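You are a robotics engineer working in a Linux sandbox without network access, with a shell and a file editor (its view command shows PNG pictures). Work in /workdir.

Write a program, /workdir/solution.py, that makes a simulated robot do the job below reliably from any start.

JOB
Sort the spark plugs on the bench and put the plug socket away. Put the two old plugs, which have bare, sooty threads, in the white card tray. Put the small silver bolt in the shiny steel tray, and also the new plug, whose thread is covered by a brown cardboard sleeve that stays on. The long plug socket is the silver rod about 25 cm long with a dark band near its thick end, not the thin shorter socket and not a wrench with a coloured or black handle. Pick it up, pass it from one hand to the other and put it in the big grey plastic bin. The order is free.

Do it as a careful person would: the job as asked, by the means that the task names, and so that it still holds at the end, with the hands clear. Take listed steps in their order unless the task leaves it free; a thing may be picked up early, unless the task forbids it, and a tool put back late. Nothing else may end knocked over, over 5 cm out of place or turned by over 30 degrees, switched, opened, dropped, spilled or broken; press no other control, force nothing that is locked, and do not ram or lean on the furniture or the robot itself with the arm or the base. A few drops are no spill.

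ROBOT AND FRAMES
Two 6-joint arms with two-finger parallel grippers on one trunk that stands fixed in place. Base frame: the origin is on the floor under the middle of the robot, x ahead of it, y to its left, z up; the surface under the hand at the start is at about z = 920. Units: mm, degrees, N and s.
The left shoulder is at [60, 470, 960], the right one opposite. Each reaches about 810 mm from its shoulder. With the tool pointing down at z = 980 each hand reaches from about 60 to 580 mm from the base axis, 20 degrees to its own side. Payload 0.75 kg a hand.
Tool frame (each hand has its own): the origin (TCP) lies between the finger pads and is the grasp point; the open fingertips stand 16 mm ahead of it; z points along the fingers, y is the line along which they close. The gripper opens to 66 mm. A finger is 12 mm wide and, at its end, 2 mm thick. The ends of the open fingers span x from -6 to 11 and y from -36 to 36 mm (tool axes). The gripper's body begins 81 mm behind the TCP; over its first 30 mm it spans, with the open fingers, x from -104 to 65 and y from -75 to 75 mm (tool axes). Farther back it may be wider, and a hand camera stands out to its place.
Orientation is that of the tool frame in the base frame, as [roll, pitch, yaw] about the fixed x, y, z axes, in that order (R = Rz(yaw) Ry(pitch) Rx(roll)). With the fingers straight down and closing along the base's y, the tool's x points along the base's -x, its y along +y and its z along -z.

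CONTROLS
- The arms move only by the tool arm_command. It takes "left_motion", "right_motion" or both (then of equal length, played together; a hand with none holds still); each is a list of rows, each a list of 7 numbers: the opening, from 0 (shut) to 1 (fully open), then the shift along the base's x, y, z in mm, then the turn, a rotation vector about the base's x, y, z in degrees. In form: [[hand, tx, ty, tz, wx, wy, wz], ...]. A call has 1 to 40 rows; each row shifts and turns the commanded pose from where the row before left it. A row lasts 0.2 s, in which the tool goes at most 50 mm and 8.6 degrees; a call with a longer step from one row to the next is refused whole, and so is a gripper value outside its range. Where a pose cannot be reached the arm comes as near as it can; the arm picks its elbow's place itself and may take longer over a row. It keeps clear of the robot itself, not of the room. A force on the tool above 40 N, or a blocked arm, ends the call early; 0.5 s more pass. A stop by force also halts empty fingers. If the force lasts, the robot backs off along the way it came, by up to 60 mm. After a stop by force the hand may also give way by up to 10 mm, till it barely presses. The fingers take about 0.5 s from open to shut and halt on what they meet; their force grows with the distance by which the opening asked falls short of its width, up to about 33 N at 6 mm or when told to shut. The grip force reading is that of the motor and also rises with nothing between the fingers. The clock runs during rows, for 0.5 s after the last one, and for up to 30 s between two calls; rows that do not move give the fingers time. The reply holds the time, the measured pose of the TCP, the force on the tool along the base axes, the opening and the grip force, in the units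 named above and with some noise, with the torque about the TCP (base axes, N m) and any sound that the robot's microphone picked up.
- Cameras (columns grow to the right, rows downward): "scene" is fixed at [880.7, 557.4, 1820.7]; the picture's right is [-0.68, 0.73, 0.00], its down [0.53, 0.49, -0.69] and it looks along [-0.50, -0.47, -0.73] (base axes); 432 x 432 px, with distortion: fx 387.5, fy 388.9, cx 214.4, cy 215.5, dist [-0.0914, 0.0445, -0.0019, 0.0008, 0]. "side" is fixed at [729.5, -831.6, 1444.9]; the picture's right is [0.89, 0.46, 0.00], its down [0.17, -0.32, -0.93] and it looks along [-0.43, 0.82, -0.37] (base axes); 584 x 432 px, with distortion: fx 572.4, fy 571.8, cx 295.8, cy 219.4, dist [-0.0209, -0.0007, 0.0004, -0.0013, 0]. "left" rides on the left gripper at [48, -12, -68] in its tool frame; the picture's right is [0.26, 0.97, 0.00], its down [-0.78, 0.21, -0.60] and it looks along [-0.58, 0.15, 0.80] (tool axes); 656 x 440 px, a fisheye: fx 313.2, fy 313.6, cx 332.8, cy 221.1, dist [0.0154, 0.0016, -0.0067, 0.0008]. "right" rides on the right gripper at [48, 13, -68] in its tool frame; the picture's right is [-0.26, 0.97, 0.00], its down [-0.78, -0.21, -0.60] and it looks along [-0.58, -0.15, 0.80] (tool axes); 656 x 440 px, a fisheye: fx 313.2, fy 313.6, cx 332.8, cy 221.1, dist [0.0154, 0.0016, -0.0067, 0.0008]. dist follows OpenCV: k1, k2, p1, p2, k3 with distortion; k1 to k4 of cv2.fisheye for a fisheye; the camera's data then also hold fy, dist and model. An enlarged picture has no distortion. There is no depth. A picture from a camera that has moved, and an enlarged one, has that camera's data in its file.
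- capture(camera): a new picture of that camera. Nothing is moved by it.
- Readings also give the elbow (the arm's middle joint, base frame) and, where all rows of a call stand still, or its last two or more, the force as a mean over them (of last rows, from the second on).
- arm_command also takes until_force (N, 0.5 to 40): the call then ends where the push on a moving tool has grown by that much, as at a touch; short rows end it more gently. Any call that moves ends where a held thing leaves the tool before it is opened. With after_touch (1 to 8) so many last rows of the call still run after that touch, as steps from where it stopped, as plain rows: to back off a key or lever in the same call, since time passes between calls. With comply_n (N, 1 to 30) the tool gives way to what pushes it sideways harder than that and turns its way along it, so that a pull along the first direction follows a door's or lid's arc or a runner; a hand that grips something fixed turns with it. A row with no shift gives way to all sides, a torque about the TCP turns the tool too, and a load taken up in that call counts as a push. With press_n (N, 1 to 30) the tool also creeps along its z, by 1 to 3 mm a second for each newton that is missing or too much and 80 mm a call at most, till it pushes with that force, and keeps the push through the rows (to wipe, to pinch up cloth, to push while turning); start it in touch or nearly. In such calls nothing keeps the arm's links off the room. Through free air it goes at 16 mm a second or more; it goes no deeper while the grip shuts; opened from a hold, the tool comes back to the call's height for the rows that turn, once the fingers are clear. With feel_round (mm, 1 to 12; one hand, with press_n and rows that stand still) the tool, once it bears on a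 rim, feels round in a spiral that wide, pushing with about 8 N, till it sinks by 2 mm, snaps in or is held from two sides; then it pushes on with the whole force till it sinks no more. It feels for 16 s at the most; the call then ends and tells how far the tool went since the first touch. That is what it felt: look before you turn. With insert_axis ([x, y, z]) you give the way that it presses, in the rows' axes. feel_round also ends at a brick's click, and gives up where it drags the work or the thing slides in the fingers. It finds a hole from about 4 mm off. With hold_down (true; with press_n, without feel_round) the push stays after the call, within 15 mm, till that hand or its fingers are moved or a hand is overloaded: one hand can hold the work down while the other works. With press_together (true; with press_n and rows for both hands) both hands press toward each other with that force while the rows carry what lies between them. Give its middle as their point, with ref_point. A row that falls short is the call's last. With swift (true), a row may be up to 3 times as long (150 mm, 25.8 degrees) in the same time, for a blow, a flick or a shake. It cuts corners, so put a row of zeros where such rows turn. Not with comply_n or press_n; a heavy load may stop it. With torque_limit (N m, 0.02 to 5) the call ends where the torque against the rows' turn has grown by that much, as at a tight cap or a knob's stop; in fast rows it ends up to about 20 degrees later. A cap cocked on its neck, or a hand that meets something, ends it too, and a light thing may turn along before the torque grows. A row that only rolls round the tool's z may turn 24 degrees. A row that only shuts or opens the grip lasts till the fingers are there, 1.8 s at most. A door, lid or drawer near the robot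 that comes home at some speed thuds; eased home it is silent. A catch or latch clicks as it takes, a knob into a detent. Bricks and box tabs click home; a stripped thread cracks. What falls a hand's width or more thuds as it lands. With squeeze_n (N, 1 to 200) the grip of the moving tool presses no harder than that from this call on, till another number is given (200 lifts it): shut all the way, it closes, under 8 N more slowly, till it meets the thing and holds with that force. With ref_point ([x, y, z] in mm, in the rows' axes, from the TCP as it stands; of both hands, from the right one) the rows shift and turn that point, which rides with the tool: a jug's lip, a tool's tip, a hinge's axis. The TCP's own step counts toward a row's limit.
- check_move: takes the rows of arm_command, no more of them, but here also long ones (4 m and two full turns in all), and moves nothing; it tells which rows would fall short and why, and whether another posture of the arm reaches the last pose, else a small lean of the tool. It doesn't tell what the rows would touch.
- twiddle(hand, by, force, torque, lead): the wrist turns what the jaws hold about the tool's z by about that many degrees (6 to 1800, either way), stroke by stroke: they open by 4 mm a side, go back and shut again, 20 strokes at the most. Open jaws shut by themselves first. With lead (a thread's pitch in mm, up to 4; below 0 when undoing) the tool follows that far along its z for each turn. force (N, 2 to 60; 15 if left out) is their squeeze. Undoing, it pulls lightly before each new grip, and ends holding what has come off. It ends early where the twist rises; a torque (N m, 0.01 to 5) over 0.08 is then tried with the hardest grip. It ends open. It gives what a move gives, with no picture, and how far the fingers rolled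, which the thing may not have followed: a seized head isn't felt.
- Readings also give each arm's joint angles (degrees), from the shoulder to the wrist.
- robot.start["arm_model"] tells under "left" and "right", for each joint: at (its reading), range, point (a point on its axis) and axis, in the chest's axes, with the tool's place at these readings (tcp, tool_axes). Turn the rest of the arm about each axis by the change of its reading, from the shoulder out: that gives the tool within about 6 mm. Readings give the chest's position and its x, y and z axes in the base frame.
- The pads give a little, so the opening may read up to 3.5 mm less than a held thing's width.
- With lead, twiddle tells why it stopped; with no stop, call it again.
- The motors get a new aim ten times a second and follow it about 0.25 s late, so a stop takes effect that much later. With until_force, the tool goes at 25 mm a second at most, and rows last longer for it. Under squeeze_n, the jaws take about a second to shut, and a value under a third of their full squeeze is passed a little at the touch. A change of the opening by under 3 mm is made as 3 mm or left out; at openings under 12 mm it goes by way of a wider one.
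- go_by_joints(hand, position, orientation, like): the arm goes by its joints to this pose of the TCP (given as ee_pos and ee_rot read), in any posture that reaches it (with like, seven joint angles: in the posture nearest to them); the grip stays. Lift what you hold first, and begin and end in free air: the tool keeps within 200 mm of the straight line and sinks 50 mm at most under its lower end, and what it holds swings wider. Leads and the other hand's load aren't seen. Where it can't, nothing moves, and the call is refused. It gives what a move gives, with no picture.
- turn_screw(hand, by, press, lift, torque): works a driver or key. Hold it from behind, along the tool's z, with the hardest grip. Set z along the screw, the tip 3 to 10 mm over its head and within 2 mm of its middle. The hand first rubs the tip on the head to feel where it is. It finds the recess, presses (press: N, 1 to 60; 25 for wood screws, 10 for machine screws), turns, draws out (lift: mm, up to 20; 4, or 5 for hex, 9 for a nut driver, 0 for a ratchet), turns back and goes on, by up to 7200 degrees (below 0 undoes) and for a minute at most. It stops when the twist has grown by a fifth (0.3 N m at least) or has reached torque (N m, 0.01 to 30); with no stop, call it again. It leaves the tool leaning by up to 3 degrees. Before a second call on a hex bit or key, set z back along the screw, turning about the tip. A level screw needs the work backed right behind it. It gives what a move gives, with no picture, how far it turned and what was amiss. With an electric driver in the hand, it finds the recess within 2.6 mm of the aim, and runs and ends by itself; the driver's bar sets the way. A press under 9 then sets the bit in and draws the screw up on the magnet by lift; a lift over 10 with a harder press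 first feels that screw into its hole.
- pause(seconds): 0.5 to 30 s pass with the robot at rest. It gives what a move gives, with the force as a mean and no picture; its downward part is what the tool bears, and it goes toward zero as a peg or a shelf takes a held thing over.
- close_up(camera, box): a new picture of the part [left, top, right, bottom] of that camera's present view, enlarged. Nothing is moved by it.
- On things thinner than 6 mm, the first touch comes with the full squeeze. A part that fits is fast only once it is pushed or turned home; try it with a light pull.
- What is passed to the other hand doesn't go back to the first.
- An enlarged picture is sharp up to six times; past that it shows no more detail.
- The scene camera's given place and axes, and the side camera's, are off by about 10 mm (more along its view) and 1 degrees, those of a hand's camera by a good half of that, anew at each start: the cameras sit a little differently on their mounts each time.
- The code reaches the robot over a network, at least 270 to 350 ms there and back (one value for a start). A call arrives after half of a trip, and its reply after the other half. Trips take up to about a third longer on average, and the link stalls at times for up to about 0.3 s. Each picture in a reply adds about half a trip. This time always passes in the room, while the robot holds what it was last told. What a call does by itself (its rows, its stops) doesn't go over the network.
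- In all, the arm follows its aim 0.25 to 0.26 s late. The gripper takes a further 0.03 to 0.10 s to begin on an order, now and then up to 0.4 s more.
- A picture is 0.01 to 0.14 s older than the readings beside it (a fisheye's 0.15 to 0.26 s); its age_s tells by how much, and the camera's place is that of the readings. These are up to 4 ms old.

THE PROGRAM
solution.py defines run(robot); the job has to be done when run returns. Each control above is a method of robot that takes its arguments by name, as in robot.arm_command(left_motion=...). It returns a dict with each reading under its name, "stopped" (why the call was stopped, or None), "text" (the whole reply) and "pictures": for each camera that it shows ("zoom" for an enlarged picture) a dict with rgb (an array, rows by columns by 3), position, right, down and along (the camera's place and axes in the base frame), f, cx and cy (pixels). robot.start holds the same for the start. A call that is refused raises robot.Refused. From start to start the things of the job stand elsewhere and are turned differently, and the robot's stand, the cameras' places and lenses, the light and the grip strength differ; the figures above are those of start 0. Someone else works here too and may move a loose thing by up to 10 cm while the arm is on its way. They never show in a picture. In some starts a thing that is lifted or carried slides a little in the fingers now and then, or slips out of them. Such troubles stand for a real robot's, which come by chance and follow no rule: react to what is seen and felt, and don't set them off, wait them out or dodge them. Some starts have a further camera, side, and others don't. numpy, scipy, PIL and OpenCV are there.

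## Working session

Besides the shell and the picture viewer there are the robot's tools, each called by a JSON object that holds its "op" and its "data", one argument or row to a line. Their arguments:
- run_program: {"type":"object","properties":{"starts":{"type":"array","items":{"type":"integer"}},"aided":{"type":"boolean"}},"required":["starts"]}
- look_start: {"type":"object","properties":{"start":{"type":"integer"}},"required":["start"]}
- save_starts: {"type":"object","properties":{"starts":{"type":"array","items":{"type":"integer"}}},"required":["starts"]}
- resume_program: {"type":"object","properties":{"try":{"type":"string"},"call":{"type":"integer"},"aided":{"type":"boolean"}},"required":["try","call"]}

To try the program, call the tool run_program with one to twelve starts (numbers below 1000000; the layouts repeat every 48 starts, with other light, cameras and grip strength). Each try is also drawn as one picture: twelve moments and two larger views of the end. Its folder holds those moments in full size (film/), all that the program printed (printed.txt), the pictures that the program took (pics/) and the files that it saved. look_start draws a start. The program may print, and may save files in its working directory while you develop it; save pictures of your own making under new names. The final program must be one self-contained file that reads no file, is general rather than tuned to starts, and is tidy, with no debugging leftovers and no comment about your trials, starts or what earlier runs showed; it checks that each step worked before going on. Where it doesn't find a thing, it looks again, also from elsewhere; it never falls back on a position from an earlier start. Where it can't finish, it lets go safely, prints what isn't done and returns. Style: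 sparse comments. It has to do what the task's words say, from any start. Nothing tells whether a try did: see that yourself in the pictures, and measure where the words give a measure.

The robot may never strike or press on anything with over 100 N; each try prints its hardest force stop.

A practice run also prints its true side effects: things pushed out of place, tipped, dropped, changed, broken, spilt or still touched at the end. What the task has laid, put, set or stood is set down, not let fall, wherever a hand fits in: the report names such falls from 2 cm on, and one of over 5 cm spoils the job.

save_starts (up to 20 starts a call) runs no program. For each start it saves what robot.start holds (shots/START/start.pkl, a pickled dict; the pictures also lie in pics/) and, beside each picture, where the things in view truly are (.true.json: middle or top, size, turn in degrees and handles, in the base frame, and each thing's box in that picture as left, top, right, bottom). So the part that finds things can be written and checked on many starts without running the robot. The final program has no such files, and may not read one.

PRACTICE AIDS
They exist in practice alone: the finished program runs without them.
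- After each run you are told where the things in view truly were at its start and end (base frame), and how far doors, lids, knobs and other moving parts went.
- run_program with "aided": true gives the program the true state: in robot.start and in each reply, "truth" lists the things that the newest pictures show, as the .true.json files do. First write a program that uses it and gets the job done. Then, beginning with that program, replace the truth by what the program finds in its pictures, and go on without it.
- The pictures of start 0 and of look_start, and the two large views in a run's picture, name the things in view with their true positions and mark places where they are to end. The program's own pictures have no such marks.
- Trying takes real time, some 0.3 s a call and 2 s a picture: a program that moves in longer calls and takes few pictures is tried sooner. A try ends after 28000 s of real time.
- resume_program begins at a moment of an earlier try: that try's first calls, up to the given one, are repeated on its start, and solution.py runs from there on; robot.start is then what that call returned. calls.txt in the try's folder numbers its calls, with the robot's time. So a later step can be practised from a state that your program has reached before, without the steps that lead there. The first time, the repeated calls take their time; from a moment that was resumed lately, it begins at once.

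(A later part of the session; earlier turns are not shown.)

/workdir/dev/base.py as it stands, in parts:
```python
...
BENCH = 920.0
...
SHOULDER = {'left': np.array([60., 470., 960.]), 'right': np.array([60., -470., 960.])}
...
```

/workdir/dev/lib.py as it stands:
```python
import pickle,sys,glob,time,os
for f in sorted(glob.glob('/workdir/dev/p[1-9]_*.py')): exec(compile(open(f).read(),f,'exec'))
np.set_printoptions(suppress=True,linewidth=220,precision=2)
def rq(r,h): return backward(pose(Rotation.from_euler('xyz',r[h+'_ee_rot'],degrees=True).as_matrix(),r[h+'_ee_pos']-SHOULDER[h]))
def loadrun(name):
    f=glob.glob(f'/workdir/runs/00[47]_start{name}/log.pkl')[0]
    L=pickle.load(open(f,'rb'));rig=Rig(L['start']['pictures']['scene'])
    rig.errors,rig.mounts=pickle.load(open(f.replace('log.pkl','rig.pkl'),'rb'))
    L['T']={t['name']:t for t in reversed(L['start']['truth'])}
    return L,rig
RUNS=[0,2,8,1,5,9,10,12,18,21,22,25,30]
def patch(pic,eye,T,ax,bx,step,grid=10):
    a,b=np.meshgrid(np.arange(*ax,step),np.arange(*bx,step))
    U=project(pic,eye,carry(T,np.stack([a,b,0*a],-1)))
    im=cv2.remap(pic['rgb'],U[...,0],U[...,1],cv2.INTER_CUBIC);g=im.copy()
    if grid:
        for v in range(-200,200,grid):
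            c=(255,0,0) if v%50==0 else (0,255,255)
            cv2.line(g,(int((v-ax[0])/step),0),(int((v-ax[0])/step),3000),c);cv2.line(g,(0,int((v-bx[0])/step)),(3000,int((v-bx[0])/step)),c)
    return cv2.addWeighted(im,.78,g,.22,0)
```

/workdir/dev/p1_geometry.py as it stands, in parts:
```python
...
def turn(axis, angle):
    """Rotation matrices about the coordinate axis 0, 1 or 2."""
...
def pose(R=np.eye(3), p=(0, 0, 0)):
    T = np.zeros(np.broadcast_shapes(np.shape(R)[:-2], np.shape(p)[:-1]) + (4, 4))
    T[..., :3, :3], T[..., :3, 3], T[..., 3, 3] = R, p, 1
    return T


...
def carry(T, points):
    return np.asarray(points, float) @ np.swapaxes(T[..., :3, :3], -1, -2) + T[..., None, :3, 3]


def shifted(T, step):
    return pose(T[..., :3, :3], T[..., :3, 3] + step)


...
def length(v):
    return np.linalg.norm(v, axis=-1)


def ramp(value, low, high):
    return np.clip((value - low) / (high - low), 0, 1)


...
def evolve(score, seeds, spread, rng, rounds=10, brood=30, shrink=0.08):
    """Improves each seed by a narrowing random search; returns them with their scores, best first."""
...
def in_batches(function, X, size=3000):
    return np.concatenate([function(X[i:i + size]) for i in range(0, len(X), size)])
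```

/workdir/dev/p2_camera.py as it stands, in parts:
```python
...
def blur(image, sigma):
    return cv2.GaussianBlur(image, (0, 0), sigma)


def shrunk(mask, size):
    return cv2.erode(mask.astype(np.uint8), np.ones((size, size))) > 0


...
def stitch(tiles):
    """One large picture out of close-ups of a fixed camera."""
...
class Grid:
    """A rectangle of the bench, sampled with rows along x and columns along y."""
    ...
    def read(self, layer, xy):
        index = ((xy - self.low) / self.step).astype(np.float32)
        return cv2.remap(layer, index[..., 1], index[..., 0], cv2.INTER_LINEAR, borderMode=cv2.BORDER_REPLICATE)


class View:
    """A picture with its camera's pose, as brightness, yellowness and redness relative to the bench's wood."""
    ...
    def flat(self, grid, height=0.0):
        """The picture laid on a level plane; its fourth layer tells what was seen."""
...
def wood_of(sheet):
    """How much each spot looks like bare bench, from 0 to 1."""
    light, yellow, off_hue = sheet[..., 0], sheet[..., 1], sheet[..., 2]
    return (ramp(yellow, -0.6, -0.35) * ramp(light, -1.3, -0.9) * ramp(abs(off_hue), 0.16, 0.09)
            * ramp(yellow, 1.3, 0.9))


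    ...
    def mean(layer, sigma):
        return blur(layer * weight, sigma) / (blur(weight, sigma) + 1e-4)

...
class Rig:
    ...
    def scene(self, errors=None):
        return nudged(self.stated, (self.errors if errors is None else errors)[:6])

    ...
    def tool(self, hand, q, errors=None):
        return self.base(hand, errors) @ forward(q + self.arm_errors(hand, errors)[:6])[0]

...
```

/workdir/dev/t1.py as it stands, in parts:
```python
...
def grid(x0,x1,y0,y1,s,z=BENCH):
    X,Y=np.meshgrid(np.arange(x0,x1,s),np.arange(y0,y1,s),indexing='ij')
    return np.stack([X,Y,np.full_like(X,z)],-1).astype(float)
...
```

View /workdir/dev/m.png

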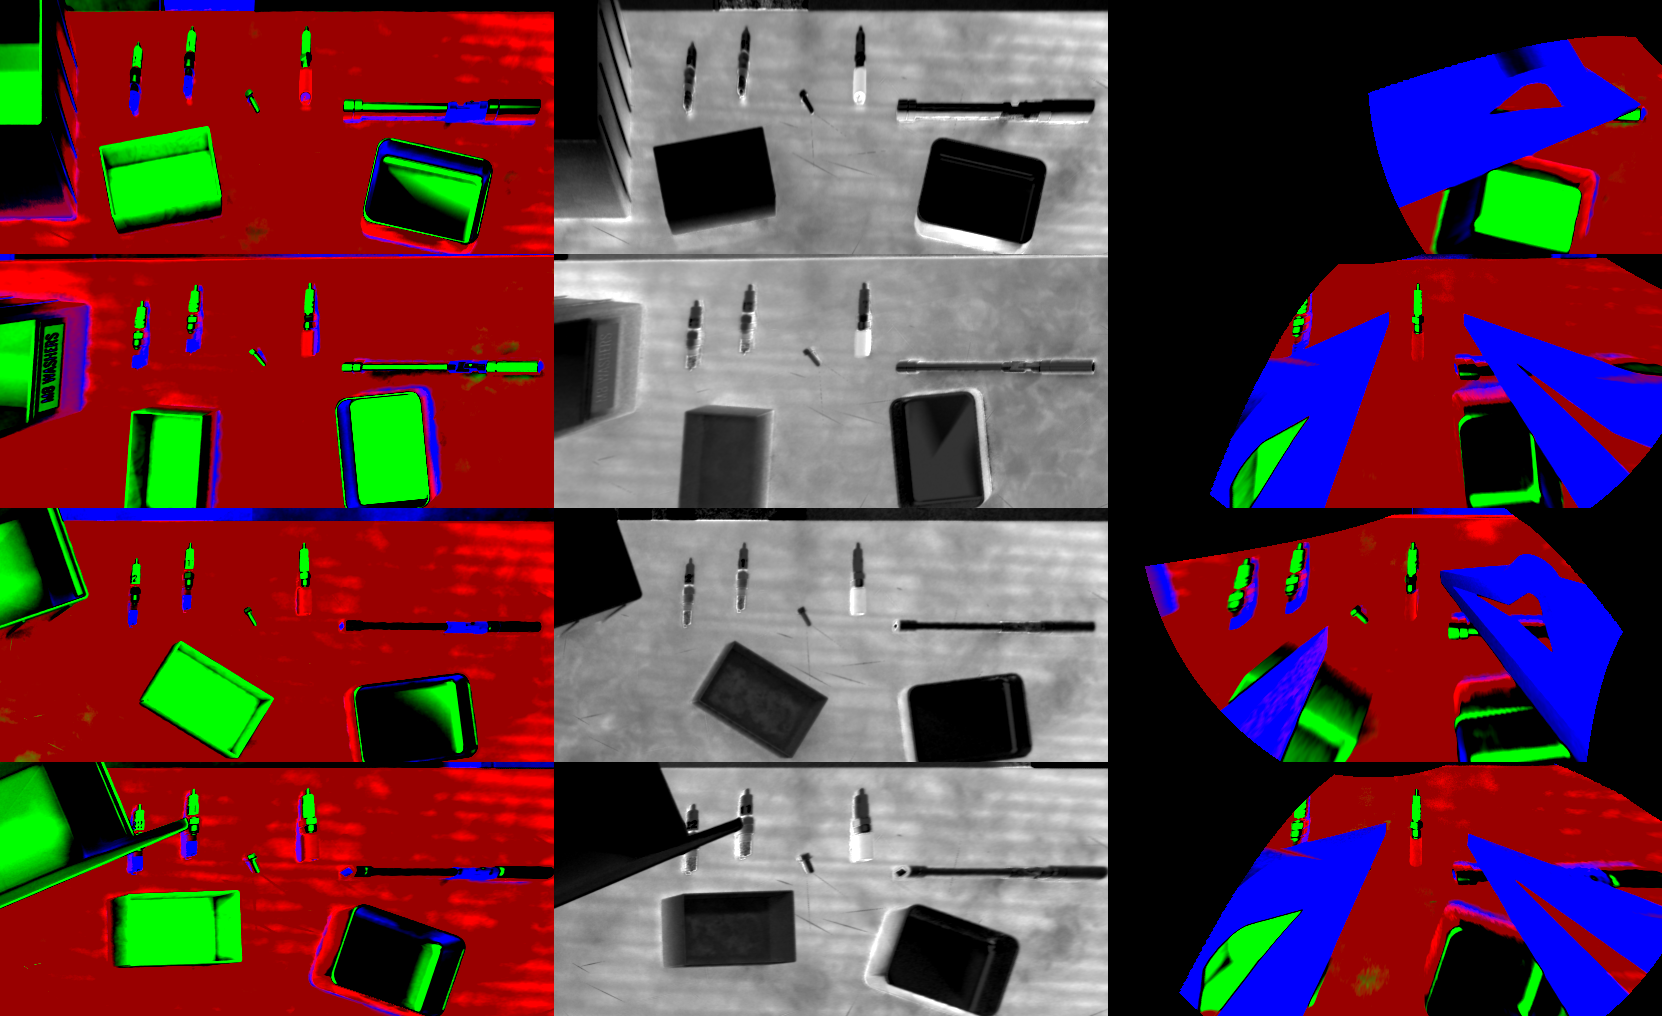

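```bash
cd /workdir/dev; cat > p3_things.py <<'E'

# ---------------------------------------------------------------- shapes of the robot

def loft(near, far, spacing=17):
    """Points on the skin of a body between two rectangles (z, x0, x1, y0, y1) of the tool frame."""
    near, far = np.array(near, float), np.array(far, float)
    levels = np.linspace(near, far, int(np.ceil(abs(far[0] - near[0]) / spacing)) + 1)
    points = []
    for i, (z, x0, x1, y0, y1) in enumerate(levels):
        xs, ys = (np.linspace(a, b, int(np.ceil(abs(b - a) / spacing)) + 1) for a, b in ((x0, x1), (y0, y1)))
        points += [(x, y, z) for x in xs for y in ys if i == 0 or x in (x0, x1) or y in (y0, y1)]
    return np.array(points)


FINGER = [loft((16, -2, 8, 0, 2), (-12, -12, 15, 2, 15), 10), loft((-12, -12, 15, 2, 15), (-38, -29, 26, 2, 27), 14),
          loft((-48, -29, 26, 2, 27), (-73, -22, 17, 2, 25))]
BODY = [loft((-73, -22, 17, -76, 76), (-102, -26, 21, -76, 76)),
        loft((-99, -42, 28, -55, 55), (-103, -42, 28, -55, 55), 24),
        loft((-66, 46, 58, -24, 24), (-92, 38, 65, -24, 24)),
        loft((-92, -110, -95, -25, 25), (-114, -120, -62, -25, 25)),
        loft((-125, -100, 12, -25, 25), (-140, -72, 25, -32, 32), 24),
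        loft((-165, -42, 32, -36, 36), (-218, -32, 32, -36, 36), 24)]


def fingers(opening):
    return [(part + [0, opening / 2, 0]) * [1, side, 1] for part in FINGER for side in (1, -1)]


def block(T, half):
    return carry(T, np.array([(x, y, z) for x in (-1, 1) for y in (-1, 1) for z in (-1, 1)]) * half)


def arm_parts(hand, tool, elbow, opening):
    """Convex pieces that cover one arm."""
    cube = block(pose(), 36)
    wrist = tool[:3, 3] - WRIST * tool[:3, 2]
    links = [(SHOULDER[hand] - 60 * UP, elbow), (elbow, wrist)]
    return ([carry(tool, part) for part in fingers(opening) + BODY]
            + [np.concatenate([cube + a, cube + b]) for a, b in links])


# ---------------------------------------------------------------- what the things look like

def strip(start, end, offsets, step=4):
    return np.array([(s, d, 90) for s in np.arange(start, end + 0.1, step) for d in offsets], float)


def flanks(start, end, offset, step=6):
    return strip(start, end, (-offset, offset), step)


def outline(half_x, half_y, corner=8, step=10):
    """Points (x, y, direction of the normal) on a rectangle's sides."""
    xs, ys = (np.linspace(corner - h, h - corner, int(2 * h / step)) for h in (half_x, half_y))
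    return np.array([(x, s * half_y, 90) for x in xs for s in (-1, 1)] + [(s * half_x, y, 0) for y in ys for s in (-1, 1)])


def plug_marks(look, start, end):
    z = [7]
    return [('white', z, strip(-35, -11, (-2, 2)), 1), ('wood', z, strip(-7, 12, (-3, 0, 3)), -1),
            ('wood', z, strip(-43, -39, [0]), -0.3), (look, z, strip(start, end, (-3, 3)), 2),
            (look, z, flanks(start, end, 15), -0.7), (look, z, strip(-35, -11, [0]), -0.5),
            ('wood', z, np.r_[flanks(-42, -14, 10), flanks(-6, 42, 14)], 1), ('wood', z, strip(-54, 54, [0], 108), 0.4),
            ('edge', z, np.r_[flanks(-36, -10, 6), flanks(-5, 42, 8)], 1)]


def tray_marks(half_x, half_y, height, corner):
    top = [height]
    return [('grey', top, np.r_[outline(half_x - 5, half_y - 5, corner), outline(half_x - 25, half_y - 25)], 1),
            ('wood', [0, height], outline(half_x + 6, half_y + 6, corner), 1),
            ('edge', top, outline(half_x - 1, half_y - 1, corner), 1.5)]


def bin_marks():
    rim = outline(116, 73.5)
    front = rim[:, 0] == 116
    notch = rim[front & (abs(rim[:, 1]) < 55)]
    return [('grey', [69, 125], np.r_[outline(109, 67, step=16), outline(80, 40, step=24)], 1),
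            ('wood', [0, 125], outline(126, 83, step=16), 1), ('edge', [125], rim[~front], 2),
            ('edge', [125], notch, -0.4), ('edge', [69], notch, 0.4)]


class Kind:
    """size is half the length and half the width; marks are (look, heights, points, weight) in the thing's frame."""

    def __init__(self, name, size, height, marks, sure, home=None, hold=None):
        self.name, self.size, self.height, self.marks = name, np.array(size, float), height, marks
        self.sure, self.home, self.hold = sure, home, hold


WHITE_TRAY = Kind('white tray', (70, 45), 30, tray_marks(70, 45, 30, 6), 0.6)
STEEL_TRAY = Kind('steel tray', (75, 55), 25, tray_marks(75, 55, 25, 16), 0.6)
BIN = Kind('bin', (117.5, 75), 125, bin_marks(), 0.55)
OLD_PLUG = Kind('old plug', (46, 7.5), 7.5, plug_marks('dark', 24, 40), 0.6, WHITE_TRAY, (-20, -2, 12))
NEW_PLUG = Kind('new plug', (47, 7.5), 7.5, plug_marks('card', 18, 44), 0.6, STEEL_TRAY, (-20, -4, 0))
BOLT = Kind('bolt', (14, 4), 4.5, [
    ('grey', [5], np.r_[strip(-11, 11, [0], 2), flanks(-11, -8, 2.5, 3)], 2), ('dark', [5], strip(-11, 11, [0]), -0.5),
    ('wood', [5], np.r_[flanks(-4, 14, 7.5, 3), flanks(-14, -6, 11, 4)], 1.2),
    ('wood', [5], strip(-19, 19, (-3, 3), 38), 0.8), ('wood', [5], outline(25, 17, 4), 0.8),
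    ('edge', [5], flanks(-3, 12, 3.5, 3), 0.7)], 0.62, STEEL_TRAY, (-8, -5, -2))
SOCKET = Kind('plug socket', (125, 8), 9, [
    ('grey', [9], np.r_[strip(-115, 2, (-2, 2), 9), strip(68, 118, (-4, 4), 10)], 1.5),
    ('dark', [9], strip(14, 54, (-3, 3), 5), 1.2), ('dark', [9], np.r_[strip(-40, 0, [0], 8), strip(72, 112, [0], 8)], -0.7),
    ('wood', [9], np.r_[flanks(-95, 0, 13, 12), flanks(12, 120, 18, 12)], 1),
    ('wood', [9], strip(-136, 136, (-4, 4), 272), 0.6),
    ('edge', [9], np.r_[flanks(-98, 4, 6.5, 10), flanks(14, 120, 9.5, 10)], 1)], 0.6, BIN)


class Thing:
    def __init__(self, kind, place, score=1.0):
        self.kind, self.place, self.score = kind, np.array(place, float), score

    @property
    def frame(self):
        return pose(turn(2, self.place[2]), [*self.place[:2], BENCH])

    def outside(self, xy):
        """How far points lie outside the footprint; below zero within it."""
        local = (np.asarray(xy) - self.place[:2]) @ self.frame[:2, :2]
        return (abs(local) - self.kind.size).max(-1)

    def hull(self, margin=0):
        half = np.r_[self.kind.size + margin, self.kind.height / 2 + margin]
        return block(shifted(self.frame, self.kind.height / 2 * UP), half)


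class Evidence:
    """What several views together show on level planes over a grid, each look rated from -1 to 1."""

    def __init__(self, views, grid):
        self.views, self.grid, self.planes = views, grid, {}

    def plane(self, height):
        if height not in self.planes:
            total, seen = 0, 0
            for view in self.views:
                sheet = view.flat(self.grid, height)
                weight = shrunk(sheet[..., 3] > 0.9, 3)[..., None].astype(np.float32)
                total, seen = total + weight * self.looks(sheet), seen + weight
            layers = blur(total / np.maximum(seen, 1), 0.9)
            self.planes[height] = dict(zip(('wood', 'grey', 'white', 'dark', 'card', 'edge0', 'edge45'),
                                           cv2.split(layers)), seen=np.minimum(seen[..., 0], 1))
        return self.planes[height]

    def looks(self, sheet):
        light, yellow = sheet[..., 0], sheet[..., 1]
        wood = wood_of(sheet)
        plain = ramp(yellow, -0.3, -0.6)
        grey = np.maximum(plain, ramp(light, -0.9, -1.3)) * ramp(yellow, -3.8, -3)
        around = blur(yellow * wood, 25 / self.grid.step) / (blur(wood, 25 / self.grid.step) + 0.05)
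        card = ramp(yellow - around, 0.15, 0.5) * ramp(light, -0.75, -0.45) * ramp(abs(sheet[..., 2]), 0.25, 0.15)
        classes = [wood * (1 - 0.5 * card), grey, plain * ramp(light, -0.25, 0.1), ramp(light, -0.6, -1.2), card]
        gx, gy = np.gradient(blur(np.dstack([light, 0.35 * np.clip(yellow, -2, 0.8)]), 0.8), axis=(0, 1))
        xx, yy, xy = (gx * gx).sum(-1), (gy * gy).sum(-1), (gx * gy).sum(-1)
        strength = xx + yy + 0.05 ** 2
        return np.dstack([2 * c - 1 for c in classes] + [(xx - yy) / strength, 2 * xy / strength]).astype(np.float32)

    def rate(self, marks, places, coverage=False):
        angle = np.radians(places[:, 2:3])
        c, s = np.cos(angle), np.sin(angle)
        total = 0
        for look, heights, points, weight in marks:
            x, y = points[:, 0], points[:, 1]
            xy = np.stack([places[:, 0:1] + c * x - s * y, places[:, 1:2] + s * x + c * y], -1)
            if coverage:
                value, weight = self.grid.read(self.plane(heights[-1])['seen'], xy), abs(weight)
            elif look == 'edge':
                plane, twice = self.plane(heights[0]), 2 * (angle + np.radians(points[:, 2]))
                value = self.grid.read(plane['edge0'], xy) * np.cos(twice) + self.grid.read(plane['edge45'], xy) * np.sin(twice)
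            else:
                value = np.max([self.grid.read(self.plane(z)[look], xy) for z in heights], 0)
            total = total + weight * value.mean(1)
        return total / sum(abs(mark[3]) for mark in marks)


def spot(kind, views, low, high, rng, marks=None, count=3):
    """The likeliest places of a kind of thing with its middle between low and high, best first."""
    marks = marks or kind.marks
    reach = length(kind.size)
    step = 3.5 if kind.home is None else 1.5
    coarse = Evidence(views, Grid(np.subtract(low, reach + 15), np.add(high, reach + 15), step))
    plane = coarse.plane(marks[0][1][-1])
    xy = Grid(low, high, 2 * step).xy
    usable = coarse.grid.read(plane['wood'], xy) < 0.3
    near_wood = coarse.grid.read(blur(np.maximum(plane['wood'], 0), 60 / step), xy)
    if marks is kind.marks:
        usable &= near_wood > 0.08
    angles = np.arange(0, 360 if kind.home or kind is BIN else 180, min(3.4 * step / np.radians(reach), 15))
    seeds = np.array(np.broadcast_arrays(xy[usable][:, None, 0], xy[usable][:, None, 1], angles)).reshape(3, -1).T
    if not len(seeds):
        return []
    for thinning, kept in ((5, 6000), (1, 600)):
        sparse = [(look, z, points[::thinning], weight) for look, z, points, weight in marks]
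        seeds = seeds[np.argsort(-in_batches(lambda X: coarse.rate(sparse, X), seeds))[:kept]]
    spread = np.array([1.5 * step, 1.5 * step, 1.5 * step / np.radians(reach)])
    seeds = evolve(lambda X: coarse.rate(marks, X), apart(seeds, 8 * count, 10, 20), spread, rng)[0]
    found = []
    for seed in apart(seeds, count + 1, 12, 40):
        fine = Evidence(views, Grid(seed[:2] - reach - 25, seed[:2] + reach + 25, 0.8))
        best, score = evolve(lambda X: fine.rate(marks, X), [seed] * 2, spread / 2, rng, 12)
        thing = Thing(kind, best[0], score[0] / max(fine.rate(marks, best[:1], True)[0], 0.75))
        found.append(thing)
    found.sort(key=lambda thing: -thing.score)
    return [t for i, t in enumerate(found) if all(u.outside(t.place[:2]) > 3 for u in found[:i])][:count]


def apart(places, count, distance, angle):
    """The first places that differ from each other by a distance or an angle."""
    kept = places[:1]
    for place in places[1:]:
        if len(kept) < count and ((length(kept[:, :2] - place[:2]) > distance)
                                  | (abs((kept[:, 2] - place[2] + 180) % 360 - 180) > angle)).all():
            kept = np.vstack([kept, place])
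    return kept

E
cat > t7.py <<'E'
exec(open('lib.py').read())
NAMES={OLD_PLUG:['old number 1 spark plug','old number 2 spark plug'],NEW_PLUG:['new spark plug'],BOLT:['coil bolt'],SOCKET:['long spark plug socket'],WHITE_TRAY:['white card tray'],STEEL_TRAY:['steel parts tray'],BIN:['parts bin']}
YAW={OLD_PLUG:90,NEW_PLUG:87,BOLT:90,SOCKET:90,WHITE_TRAY:0,STEEL_TRAY:0,BIN:-90}
def show(k,fs,T):
    o=[]
    for f in fs:
        t=min((T[n] for n in NAMES[k]),key=lambda t:length(f.place[:2]-t['centre'][:2]));d=length(f.place[:2]-t['centre'][:2])
        per=180 if k in(WHITE_TRAY,STEEL_TRAY) else 360
        a=(f.place[2]-t['yaw']-YAW[k]+per/2)%per-per/2
        o.append('%.2f(%d,%d)'%(f.score,d,a) if d<30 else '[%.2f]'%f.score)
    return k.name[:5]+' '+' '.join(o)
if __name__=='__main__':
  for s in RUNS:
    L,rig=loadrun(s);v=View(stitch(L['tiles']),rig.scene());rng=np.random.default_rng(0);t=time.time()
    print(s,' | '.join(show(k,spot(k,[v],(250,-720),(790,720),rng,count=len(NAMES[k])+1),L['T']) for k in NAMES),'%.0fs'%(time.time()-t))
E
python3 t7.py
```

```text
0 old p 0.90(6,-4) 0.89(5,-5) [0.84] | new p 0.87(5,-1) [0.39] | bolt 0.94(5,35) [0.89] | plug  0.83(6,0) | white 0.88(5,0) [0.64] | steel 0.95(6,0) [0.72] | bin 0.69(5,0) 14s
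2 old p 0.93(2,-3) 0.92(2,-3) [0.72] | new p 0.82(3,-2) [0.42] | bolt 0.96(1,28) [0.82] | plug  0.79(4,-2) [0.51] | white 0.87(1,0) [0.70] | steel 0.96(3,0) [0.76] | bin 0.70(3,0) [0.63] 14s
8 old p 0.84(8,-3) 0.81(9,-3) [0.66] | new p 0.63(6,-2) [0.53] | bolt 0.93(8,30) [0.90] | plug  0.88(6,0) | white 0.79(9,1) [0.58] | steel 0.90(5,0) [0.70] | bin 0.76(6,0) [0.60] 14s
1 old p 0.82(2,-3) 0.77(1,-2) [0.69] | new p 0.67(1,-3) [0.59] | bolt 0.92(1,21) [0.84] | plug  0.89(18,0) | white 0.83(1,0) [0.67] | steel 0.94(0,0) [0.66] | bin 0.67(2,0) 13s
5 old p 0.85(1,-3) 0.85(1,-2) [0.66] | new p 0.63(1,-2) [0.56] | bolt 0.93(1,24) [0.85] | plug  0.89(4,0) | white 0.81(1,0) [0.69] | steel 0.92(3,0) [0.70] | bin 0.71(1,0) 13s
9 old p 0.87(1,-2) 0.87(0,-3) [0.67] | new p 0.67(1,-3) [0.62] | bolt 0.95(1,26) [0.86] | plug  0.88(4,0) | white 0.82(3,0) [0.61] | steel 0.92(5,0) [0.81] | bin 0.71(3,0) 13s
10 old p 0.90(1,-4) 0.89(1,-5) [0.80] | new p 0.93(1,-2) [0.40] | bolt 0.96(2,37) [0.86] | plug  0.75(0,-2) | white 0.92(2,0) [0.59] | steel 0.91(2,0) [0.71] | bin 0.67(3,0) 12s
12 old p 0.86(3,-2) 0.85(3,-2) [0.66] | new p 0.73(3,-3) [0.48] | bolt 0.93(3,29) [0.84] | plug  0.88(6,0) | white 0.81(6,0) [0.60] | steel 0.90(4,0) [0.84] | bin 0.84(6,0) 16s
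18 old p 0.91(3,-3) 0.91(3,-3) [0.83] | new p 0.83(6,-2) [0.41] | bolt 0.92(5,28) [0.91] | plug  0.91(5,0) | white 0.89(2,0) [0.69] | steel 0.96(2,0) [0.70] | bin [0.65] 0.62(1,0) 10s
21 old p 0.87(2,-4) 0.87(2,-3) [0.67] | new p 0.73(2,-2) [0.41] | bolt 0.94(3,28) [0.86] | plug  0.90(5,0) | white 0.81(0,0) [0.70] | steel 0.90(1,0) [0.69] | bin 0.73(3,0) [0.58] 12s
22 old p 0.83(7,-5) 0.81(8,-5) [0.70] | new p 0.89(6,-1) [0.39] | bolt 0.91(5,43) [0.85] | plug  0.70(4,0) [0.56] | white 0.87(9,1) [0.69] | steel 0.96(7,0) [0.82] | bin 0.79(9,0) 17s
25 old p 0.88(4,-4) 0.87(4,-4) [0.66] | new p 0.79(5,-2) [0.43] | bolt 0.94(4,28) [0.87] | plug  0.91(2,0) | white 0.75(3,0) [0.69] | steel 0.93(4,0) [0.83] | bin 0.78(3,0) 13s
30 old p 0.91(10,-3) 0.90(9,-4) [0.64] | new p 0.73(11,-3) [0.41] | bolt 0.96(10,27) [0.89] | plug  0.90(10,0) | white 0.82(10,0) [0.59] | steel 0.93(11,-1) [0.70] | bin 0.68(9,0) 17s
```

```bash
cd /workdir/dev; ls -la; cat p1_geometry.py; cat lib.py
```

```text
total 8548
drwxr-xr-x 2 agent agent    4096 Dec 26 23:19 .
drwxr-xr-x 7 agent agent    4096 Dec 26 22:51 ..
-rw-r--r-- 1 agent agent    2580 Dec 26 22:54 base.py
-rw-r--r-- 1 agent agent    2377 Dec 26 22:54 collect1.py
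-rw-r--r-- 1 agent agent    1665 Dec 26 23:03 collect2.py
-rw-r--r-- 1 agent agent    2855 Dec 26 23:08 collect3.py
-rw-r--r-- 1 agent agent     513 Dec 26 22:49 common.py
-rw-r--r-- 1 agent agent    2528 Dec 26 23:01 fit1.py
-rw-r--r-- 1 agent agent    1196 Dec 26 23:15 lib.py
-rw-r--r-- 1 agent agent  990617 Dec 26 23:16 m.png
-rw-r--r-- 1 agent agent 3736576 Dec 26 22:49 m0.png
-rw-r--r-- 1 agent agent 3644869 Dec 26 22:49 m1.png
-rw-r--r-- 1 agent agent    4465 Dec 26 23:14 p1_geometry.py
-rw-r--r-- 1 agent agent   13706 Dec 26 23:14 p2_camera.py
-rw-r--r-- 1 agent agent   11144 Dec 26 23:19 p3_things.py
-rw-r--r-- 1 agent agent    4253 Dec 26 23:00 reg.py
-rw-r--r-- 1 agent agent   82270 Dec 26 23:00 reg_004_start0.pkl
-rw-r--r-- 1 agent agent   82334 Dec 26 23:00 reg_004_start2.pkl
-rw-r--r-- 1 agent agent   82184 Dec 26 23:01 reg_004_start8.pkl
-rw-r--r-- 1 agent agent    1024 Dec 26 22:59 t1.py
-rw-r--r-- 1 agent agent    1058 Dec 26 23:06 t2.py
-rw-r--r-- 1 agent agent    3581 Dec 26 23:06 t3.py
-rw-r--r-- 1 agent agent     436 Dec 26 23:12 t4.py
-rw-r--r-- 1 agent agent     855 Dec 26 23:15 t5.py
-rw-r--r-- 1 agent agent     708 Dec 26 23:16 t6.py
-rw-r--r-- 1 agent agent    1022 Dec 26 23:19 t7.py
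-rw-r--r-- 1 agent agent    1518 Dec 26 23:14 tcal.py
"""Sorts the spark plugs and the bolt into their trays, hands the plug socket over and lays it in the bin.

Units are mm and degrees; poses are 4 x 4 matrices in the base frame unless a name says otherwise.
"""
import cv2
import numpy as np
from scipy.spatial.transform import Rotation

BENCH = 920.0
UP = np.array([0.0, 0.0, 1.0])
SIDE = {'left': 1.0, 'right': -1.0}
OTHER = {'left': 'right', 'right': 'left'}
SHOULDER = {hand: np.array([60.0, 470.0 * side, 960.0]) for hand, side in SIDE.items()}
UPPER_ARM, FOREARM, WRIST = np.array([60.0, 0.0, 300.0]), 300.0, 200.0
JOINT_LOW = np.array([-120.0, -95.0, 24.0, -160.0, 10.0, -166.0])
JOINT_HIGH = np.array([120.0, 65.0, 168.0, 160.0, 120.0, 166.0])
FULL_OPEN = 66.0
PAD = np.array([3.0, 0.0, 16.0])  # midway between the fingertips, in the tool frame


class Trouble(Exception):
    """A step didn't work out."""


# ---------------------------------------------------------------- geometry

def turn(axis, angle):
    """Rotation matrices about the coordinate axis 0, 1 or 2."""
    a = np.radians(angle)
    i, j = (axis + 1) % 3, (axis + 2) % 3
    R = np.zeros(np.shape(a) + (3, 3))
    R[..., axis, axis] = 1
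    R[..., i, i] = R[..., j, j] = np.cos(a)
    R[..., j, i], R[..., i, j] = np.sin(a), -np.sin(a)
    return R


def pose(R=np.eye(3), p=(0, 0, 0)):
    T = np.zeros(np.broadcast_shapes(np.shape(R)[:-2], np.shape(p)[:-1]) + (4, 4))
    T[..., :3, :3], T[..., :3, 3], T[..., 3, 3] = R, p, 1
    return T


def inverse(T):
    R = np.swapaxes(T[..., :3, :3], -1, -2)
    return pose(R, -(R @ T[..., :3, 3:])[..., 0])


def carry(T, points):
    return np.asarray(points, float) @ np.swapaxes(T[..., :3, :3], -1, -2) + T[..., None, :3, 3]


def shifted(T, step):
    return pose(T[..., :3, :3], T[..., :3, 3] + step)


def spin(vector):
    return Rotation.from_rotvec(vector, degrees=True).as_matrix()


def nudged(T, change):
    """T shifted by change[:3] and turned about its own origin by change[3:]."""
    return pose(spin(change[..., 3:]) @ T[..., :3, :3], T[..., :3, 3] + change[..., :3])


def between(A, B):
    """The shift and rotation vector that lead from A to B."""
    twist = Rotation.from_matrix(B[:3, :3] @ A[:3, :3].T).as_rotvec(degrees=True)
    return np.r_[B[:3, 3] - A[:3, 3], twist]


def length(v):
    return np.linalg.norm(v, axis=-1)


def ramp(value, low, high):
    return np.clip((value - low) / (high - low), 0, 1)


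def forward(q):
    """The tool's pose and the elbow's place, relative to the shoulder."""
    heading = turn(2, q[..., 0])
    elbow = heading @ turn(1, q[..., 1]) @ UPPER_ARM
    fore = heading @ turn(1, q[..., 1] + q[..., 2])
    R = fore @ turn(2, q[..., 3]) @ turn(1, q[..., 4]) @ turn(2, q[..., 5])
    return pose(R, elbow + FOREARM * fore[..., 2] + WRIST * R[..., 2]), elbow


def backward(T):
    """Joint angles for a tool pose relative to the shoulder; the elbow is straight where it is too far."""
    w = T[..., :3, 3] - WRIST * T[..., :3, 2]
    a, b, d = length(UPPER_ARM), FOREARM, length(w)
    heading = np.degrees(np.arctan2(w[..., 1], w[..., 0]))
    slope = np.arctan2(length(w[..., :2]), w[..., 2])
    upper = slope - np.arccos(np.clip((a * a + d * d - b * b) / (2 * a * d), -1, 1))
    fore = np.degrees(slope + np.arccos(np.clip((b * b + d * d - a * a) / (2 * b * d), -1, 1)))
    shoulder = np.degrees(upper - np.arctan2(UPPER_ARM[0], UPPER_ARM[2]))
    M = turn(1, -fore) @ turn(2, -heading) @ T[..., :3, :3]
    wrist = np.degrees([np.arctan2(M[..., 1, 2], M[..., 0, 2]), np.arccos(np.clip(M[..., 2, 2], -1, 1)),
                        np.arctan2(M[..., 2, 1], -M[..., 2, 0])])
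    return np.stack([heading, shoulder, fore - shoulder, *wrist], -1)


def joint_room(q):
    return np.minimum(q - JOINT_LOW, JOINT_HIGH - q).min(-1)


def evolve(score, seeds, spread, rng, rounds=10, brood=30, shrink=0.08):
    """Improves each seed by a narrowing random search; returns them with their scores, best first."""
    X = np.array(seeds, float)
    for k in np.geomspace(1, shrink, rounds):
        Y = X[:, None] + rng.normal(size=(len(X), brood, X.shape[1])) * spread * k
        Y[:, 0] = X
        marks = score(Y.reshape(-1, X.shape[1])).reshape(len(X), brood)
        X, best = Y[np.arange(len(X)), marks.argmax(1)], marks.max(1)
    order = np.argsort(-best)
    return X[order], best[order]


def in_batches(function, X, size=3000):
    return np.concatenate([function(X[i:i + size]) for i in range(0, len(X), size)])

import pickle,sys,glob,time,os
for f in sorted(glob.glob('/workdir/dev/p[1-9]_*.py')): exec(compile(open(f).read(),f,'exec'))
np.set_printoptions(suppress=True,linewidth=220,precision=2)
def rq(r,h): return backward(pose(Rotation.from_euler('xyz',r[h+'_ee_rot'],degrees=True).as_matrix(),r[h+'_ee_pos']-SHOULDER[h]))
def loadrun(name):
    f=glob.glob(f'/workdir/runs/00[47]_start{name}/log.pkl')[0]
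    L=pickle.load(open(f,'rb'));rig=Rig(L['start']['pictures']['scene'])
    rig.errors,rig.mounts=pickle.load(open(f.replace('log.pkl','rig.pkl'),'rb'))
    L['T']={t['name']:t for t in reversed(L['start']['truth'])}
    return L,rig
RUNS=[0,2,8,1,5,9,10,12,18,21,22,25,30]
def patch(pic,eye,T,ax,bx,step,grid=10):
    a,b=np.meshgrid(np.arange(*ax,step),np.arange(*bx,step))
    U=project(pic,eye,carry(T,np.stack([a,b,0*a],-1)))
    im=cv2.remap(pic['rgb'],U[...,0],U[...,1],cv2.INTER_CUBIC);g=im.copy()
    if grid:
        for v in range(-200,200,grid):
            c=(255,0,0) if v%50==0 else (0,255,255)
            cv2.line(g,(int((v-ax[0])/step),0),(int((v-ax[0])/step),3000),c);cv2.line(g,(0,int((v-bx[0])/step)),(3000,int((v-bx[0])/step)),c)
    return cv2.addWeighted(im,.78,g,.22,0)
```

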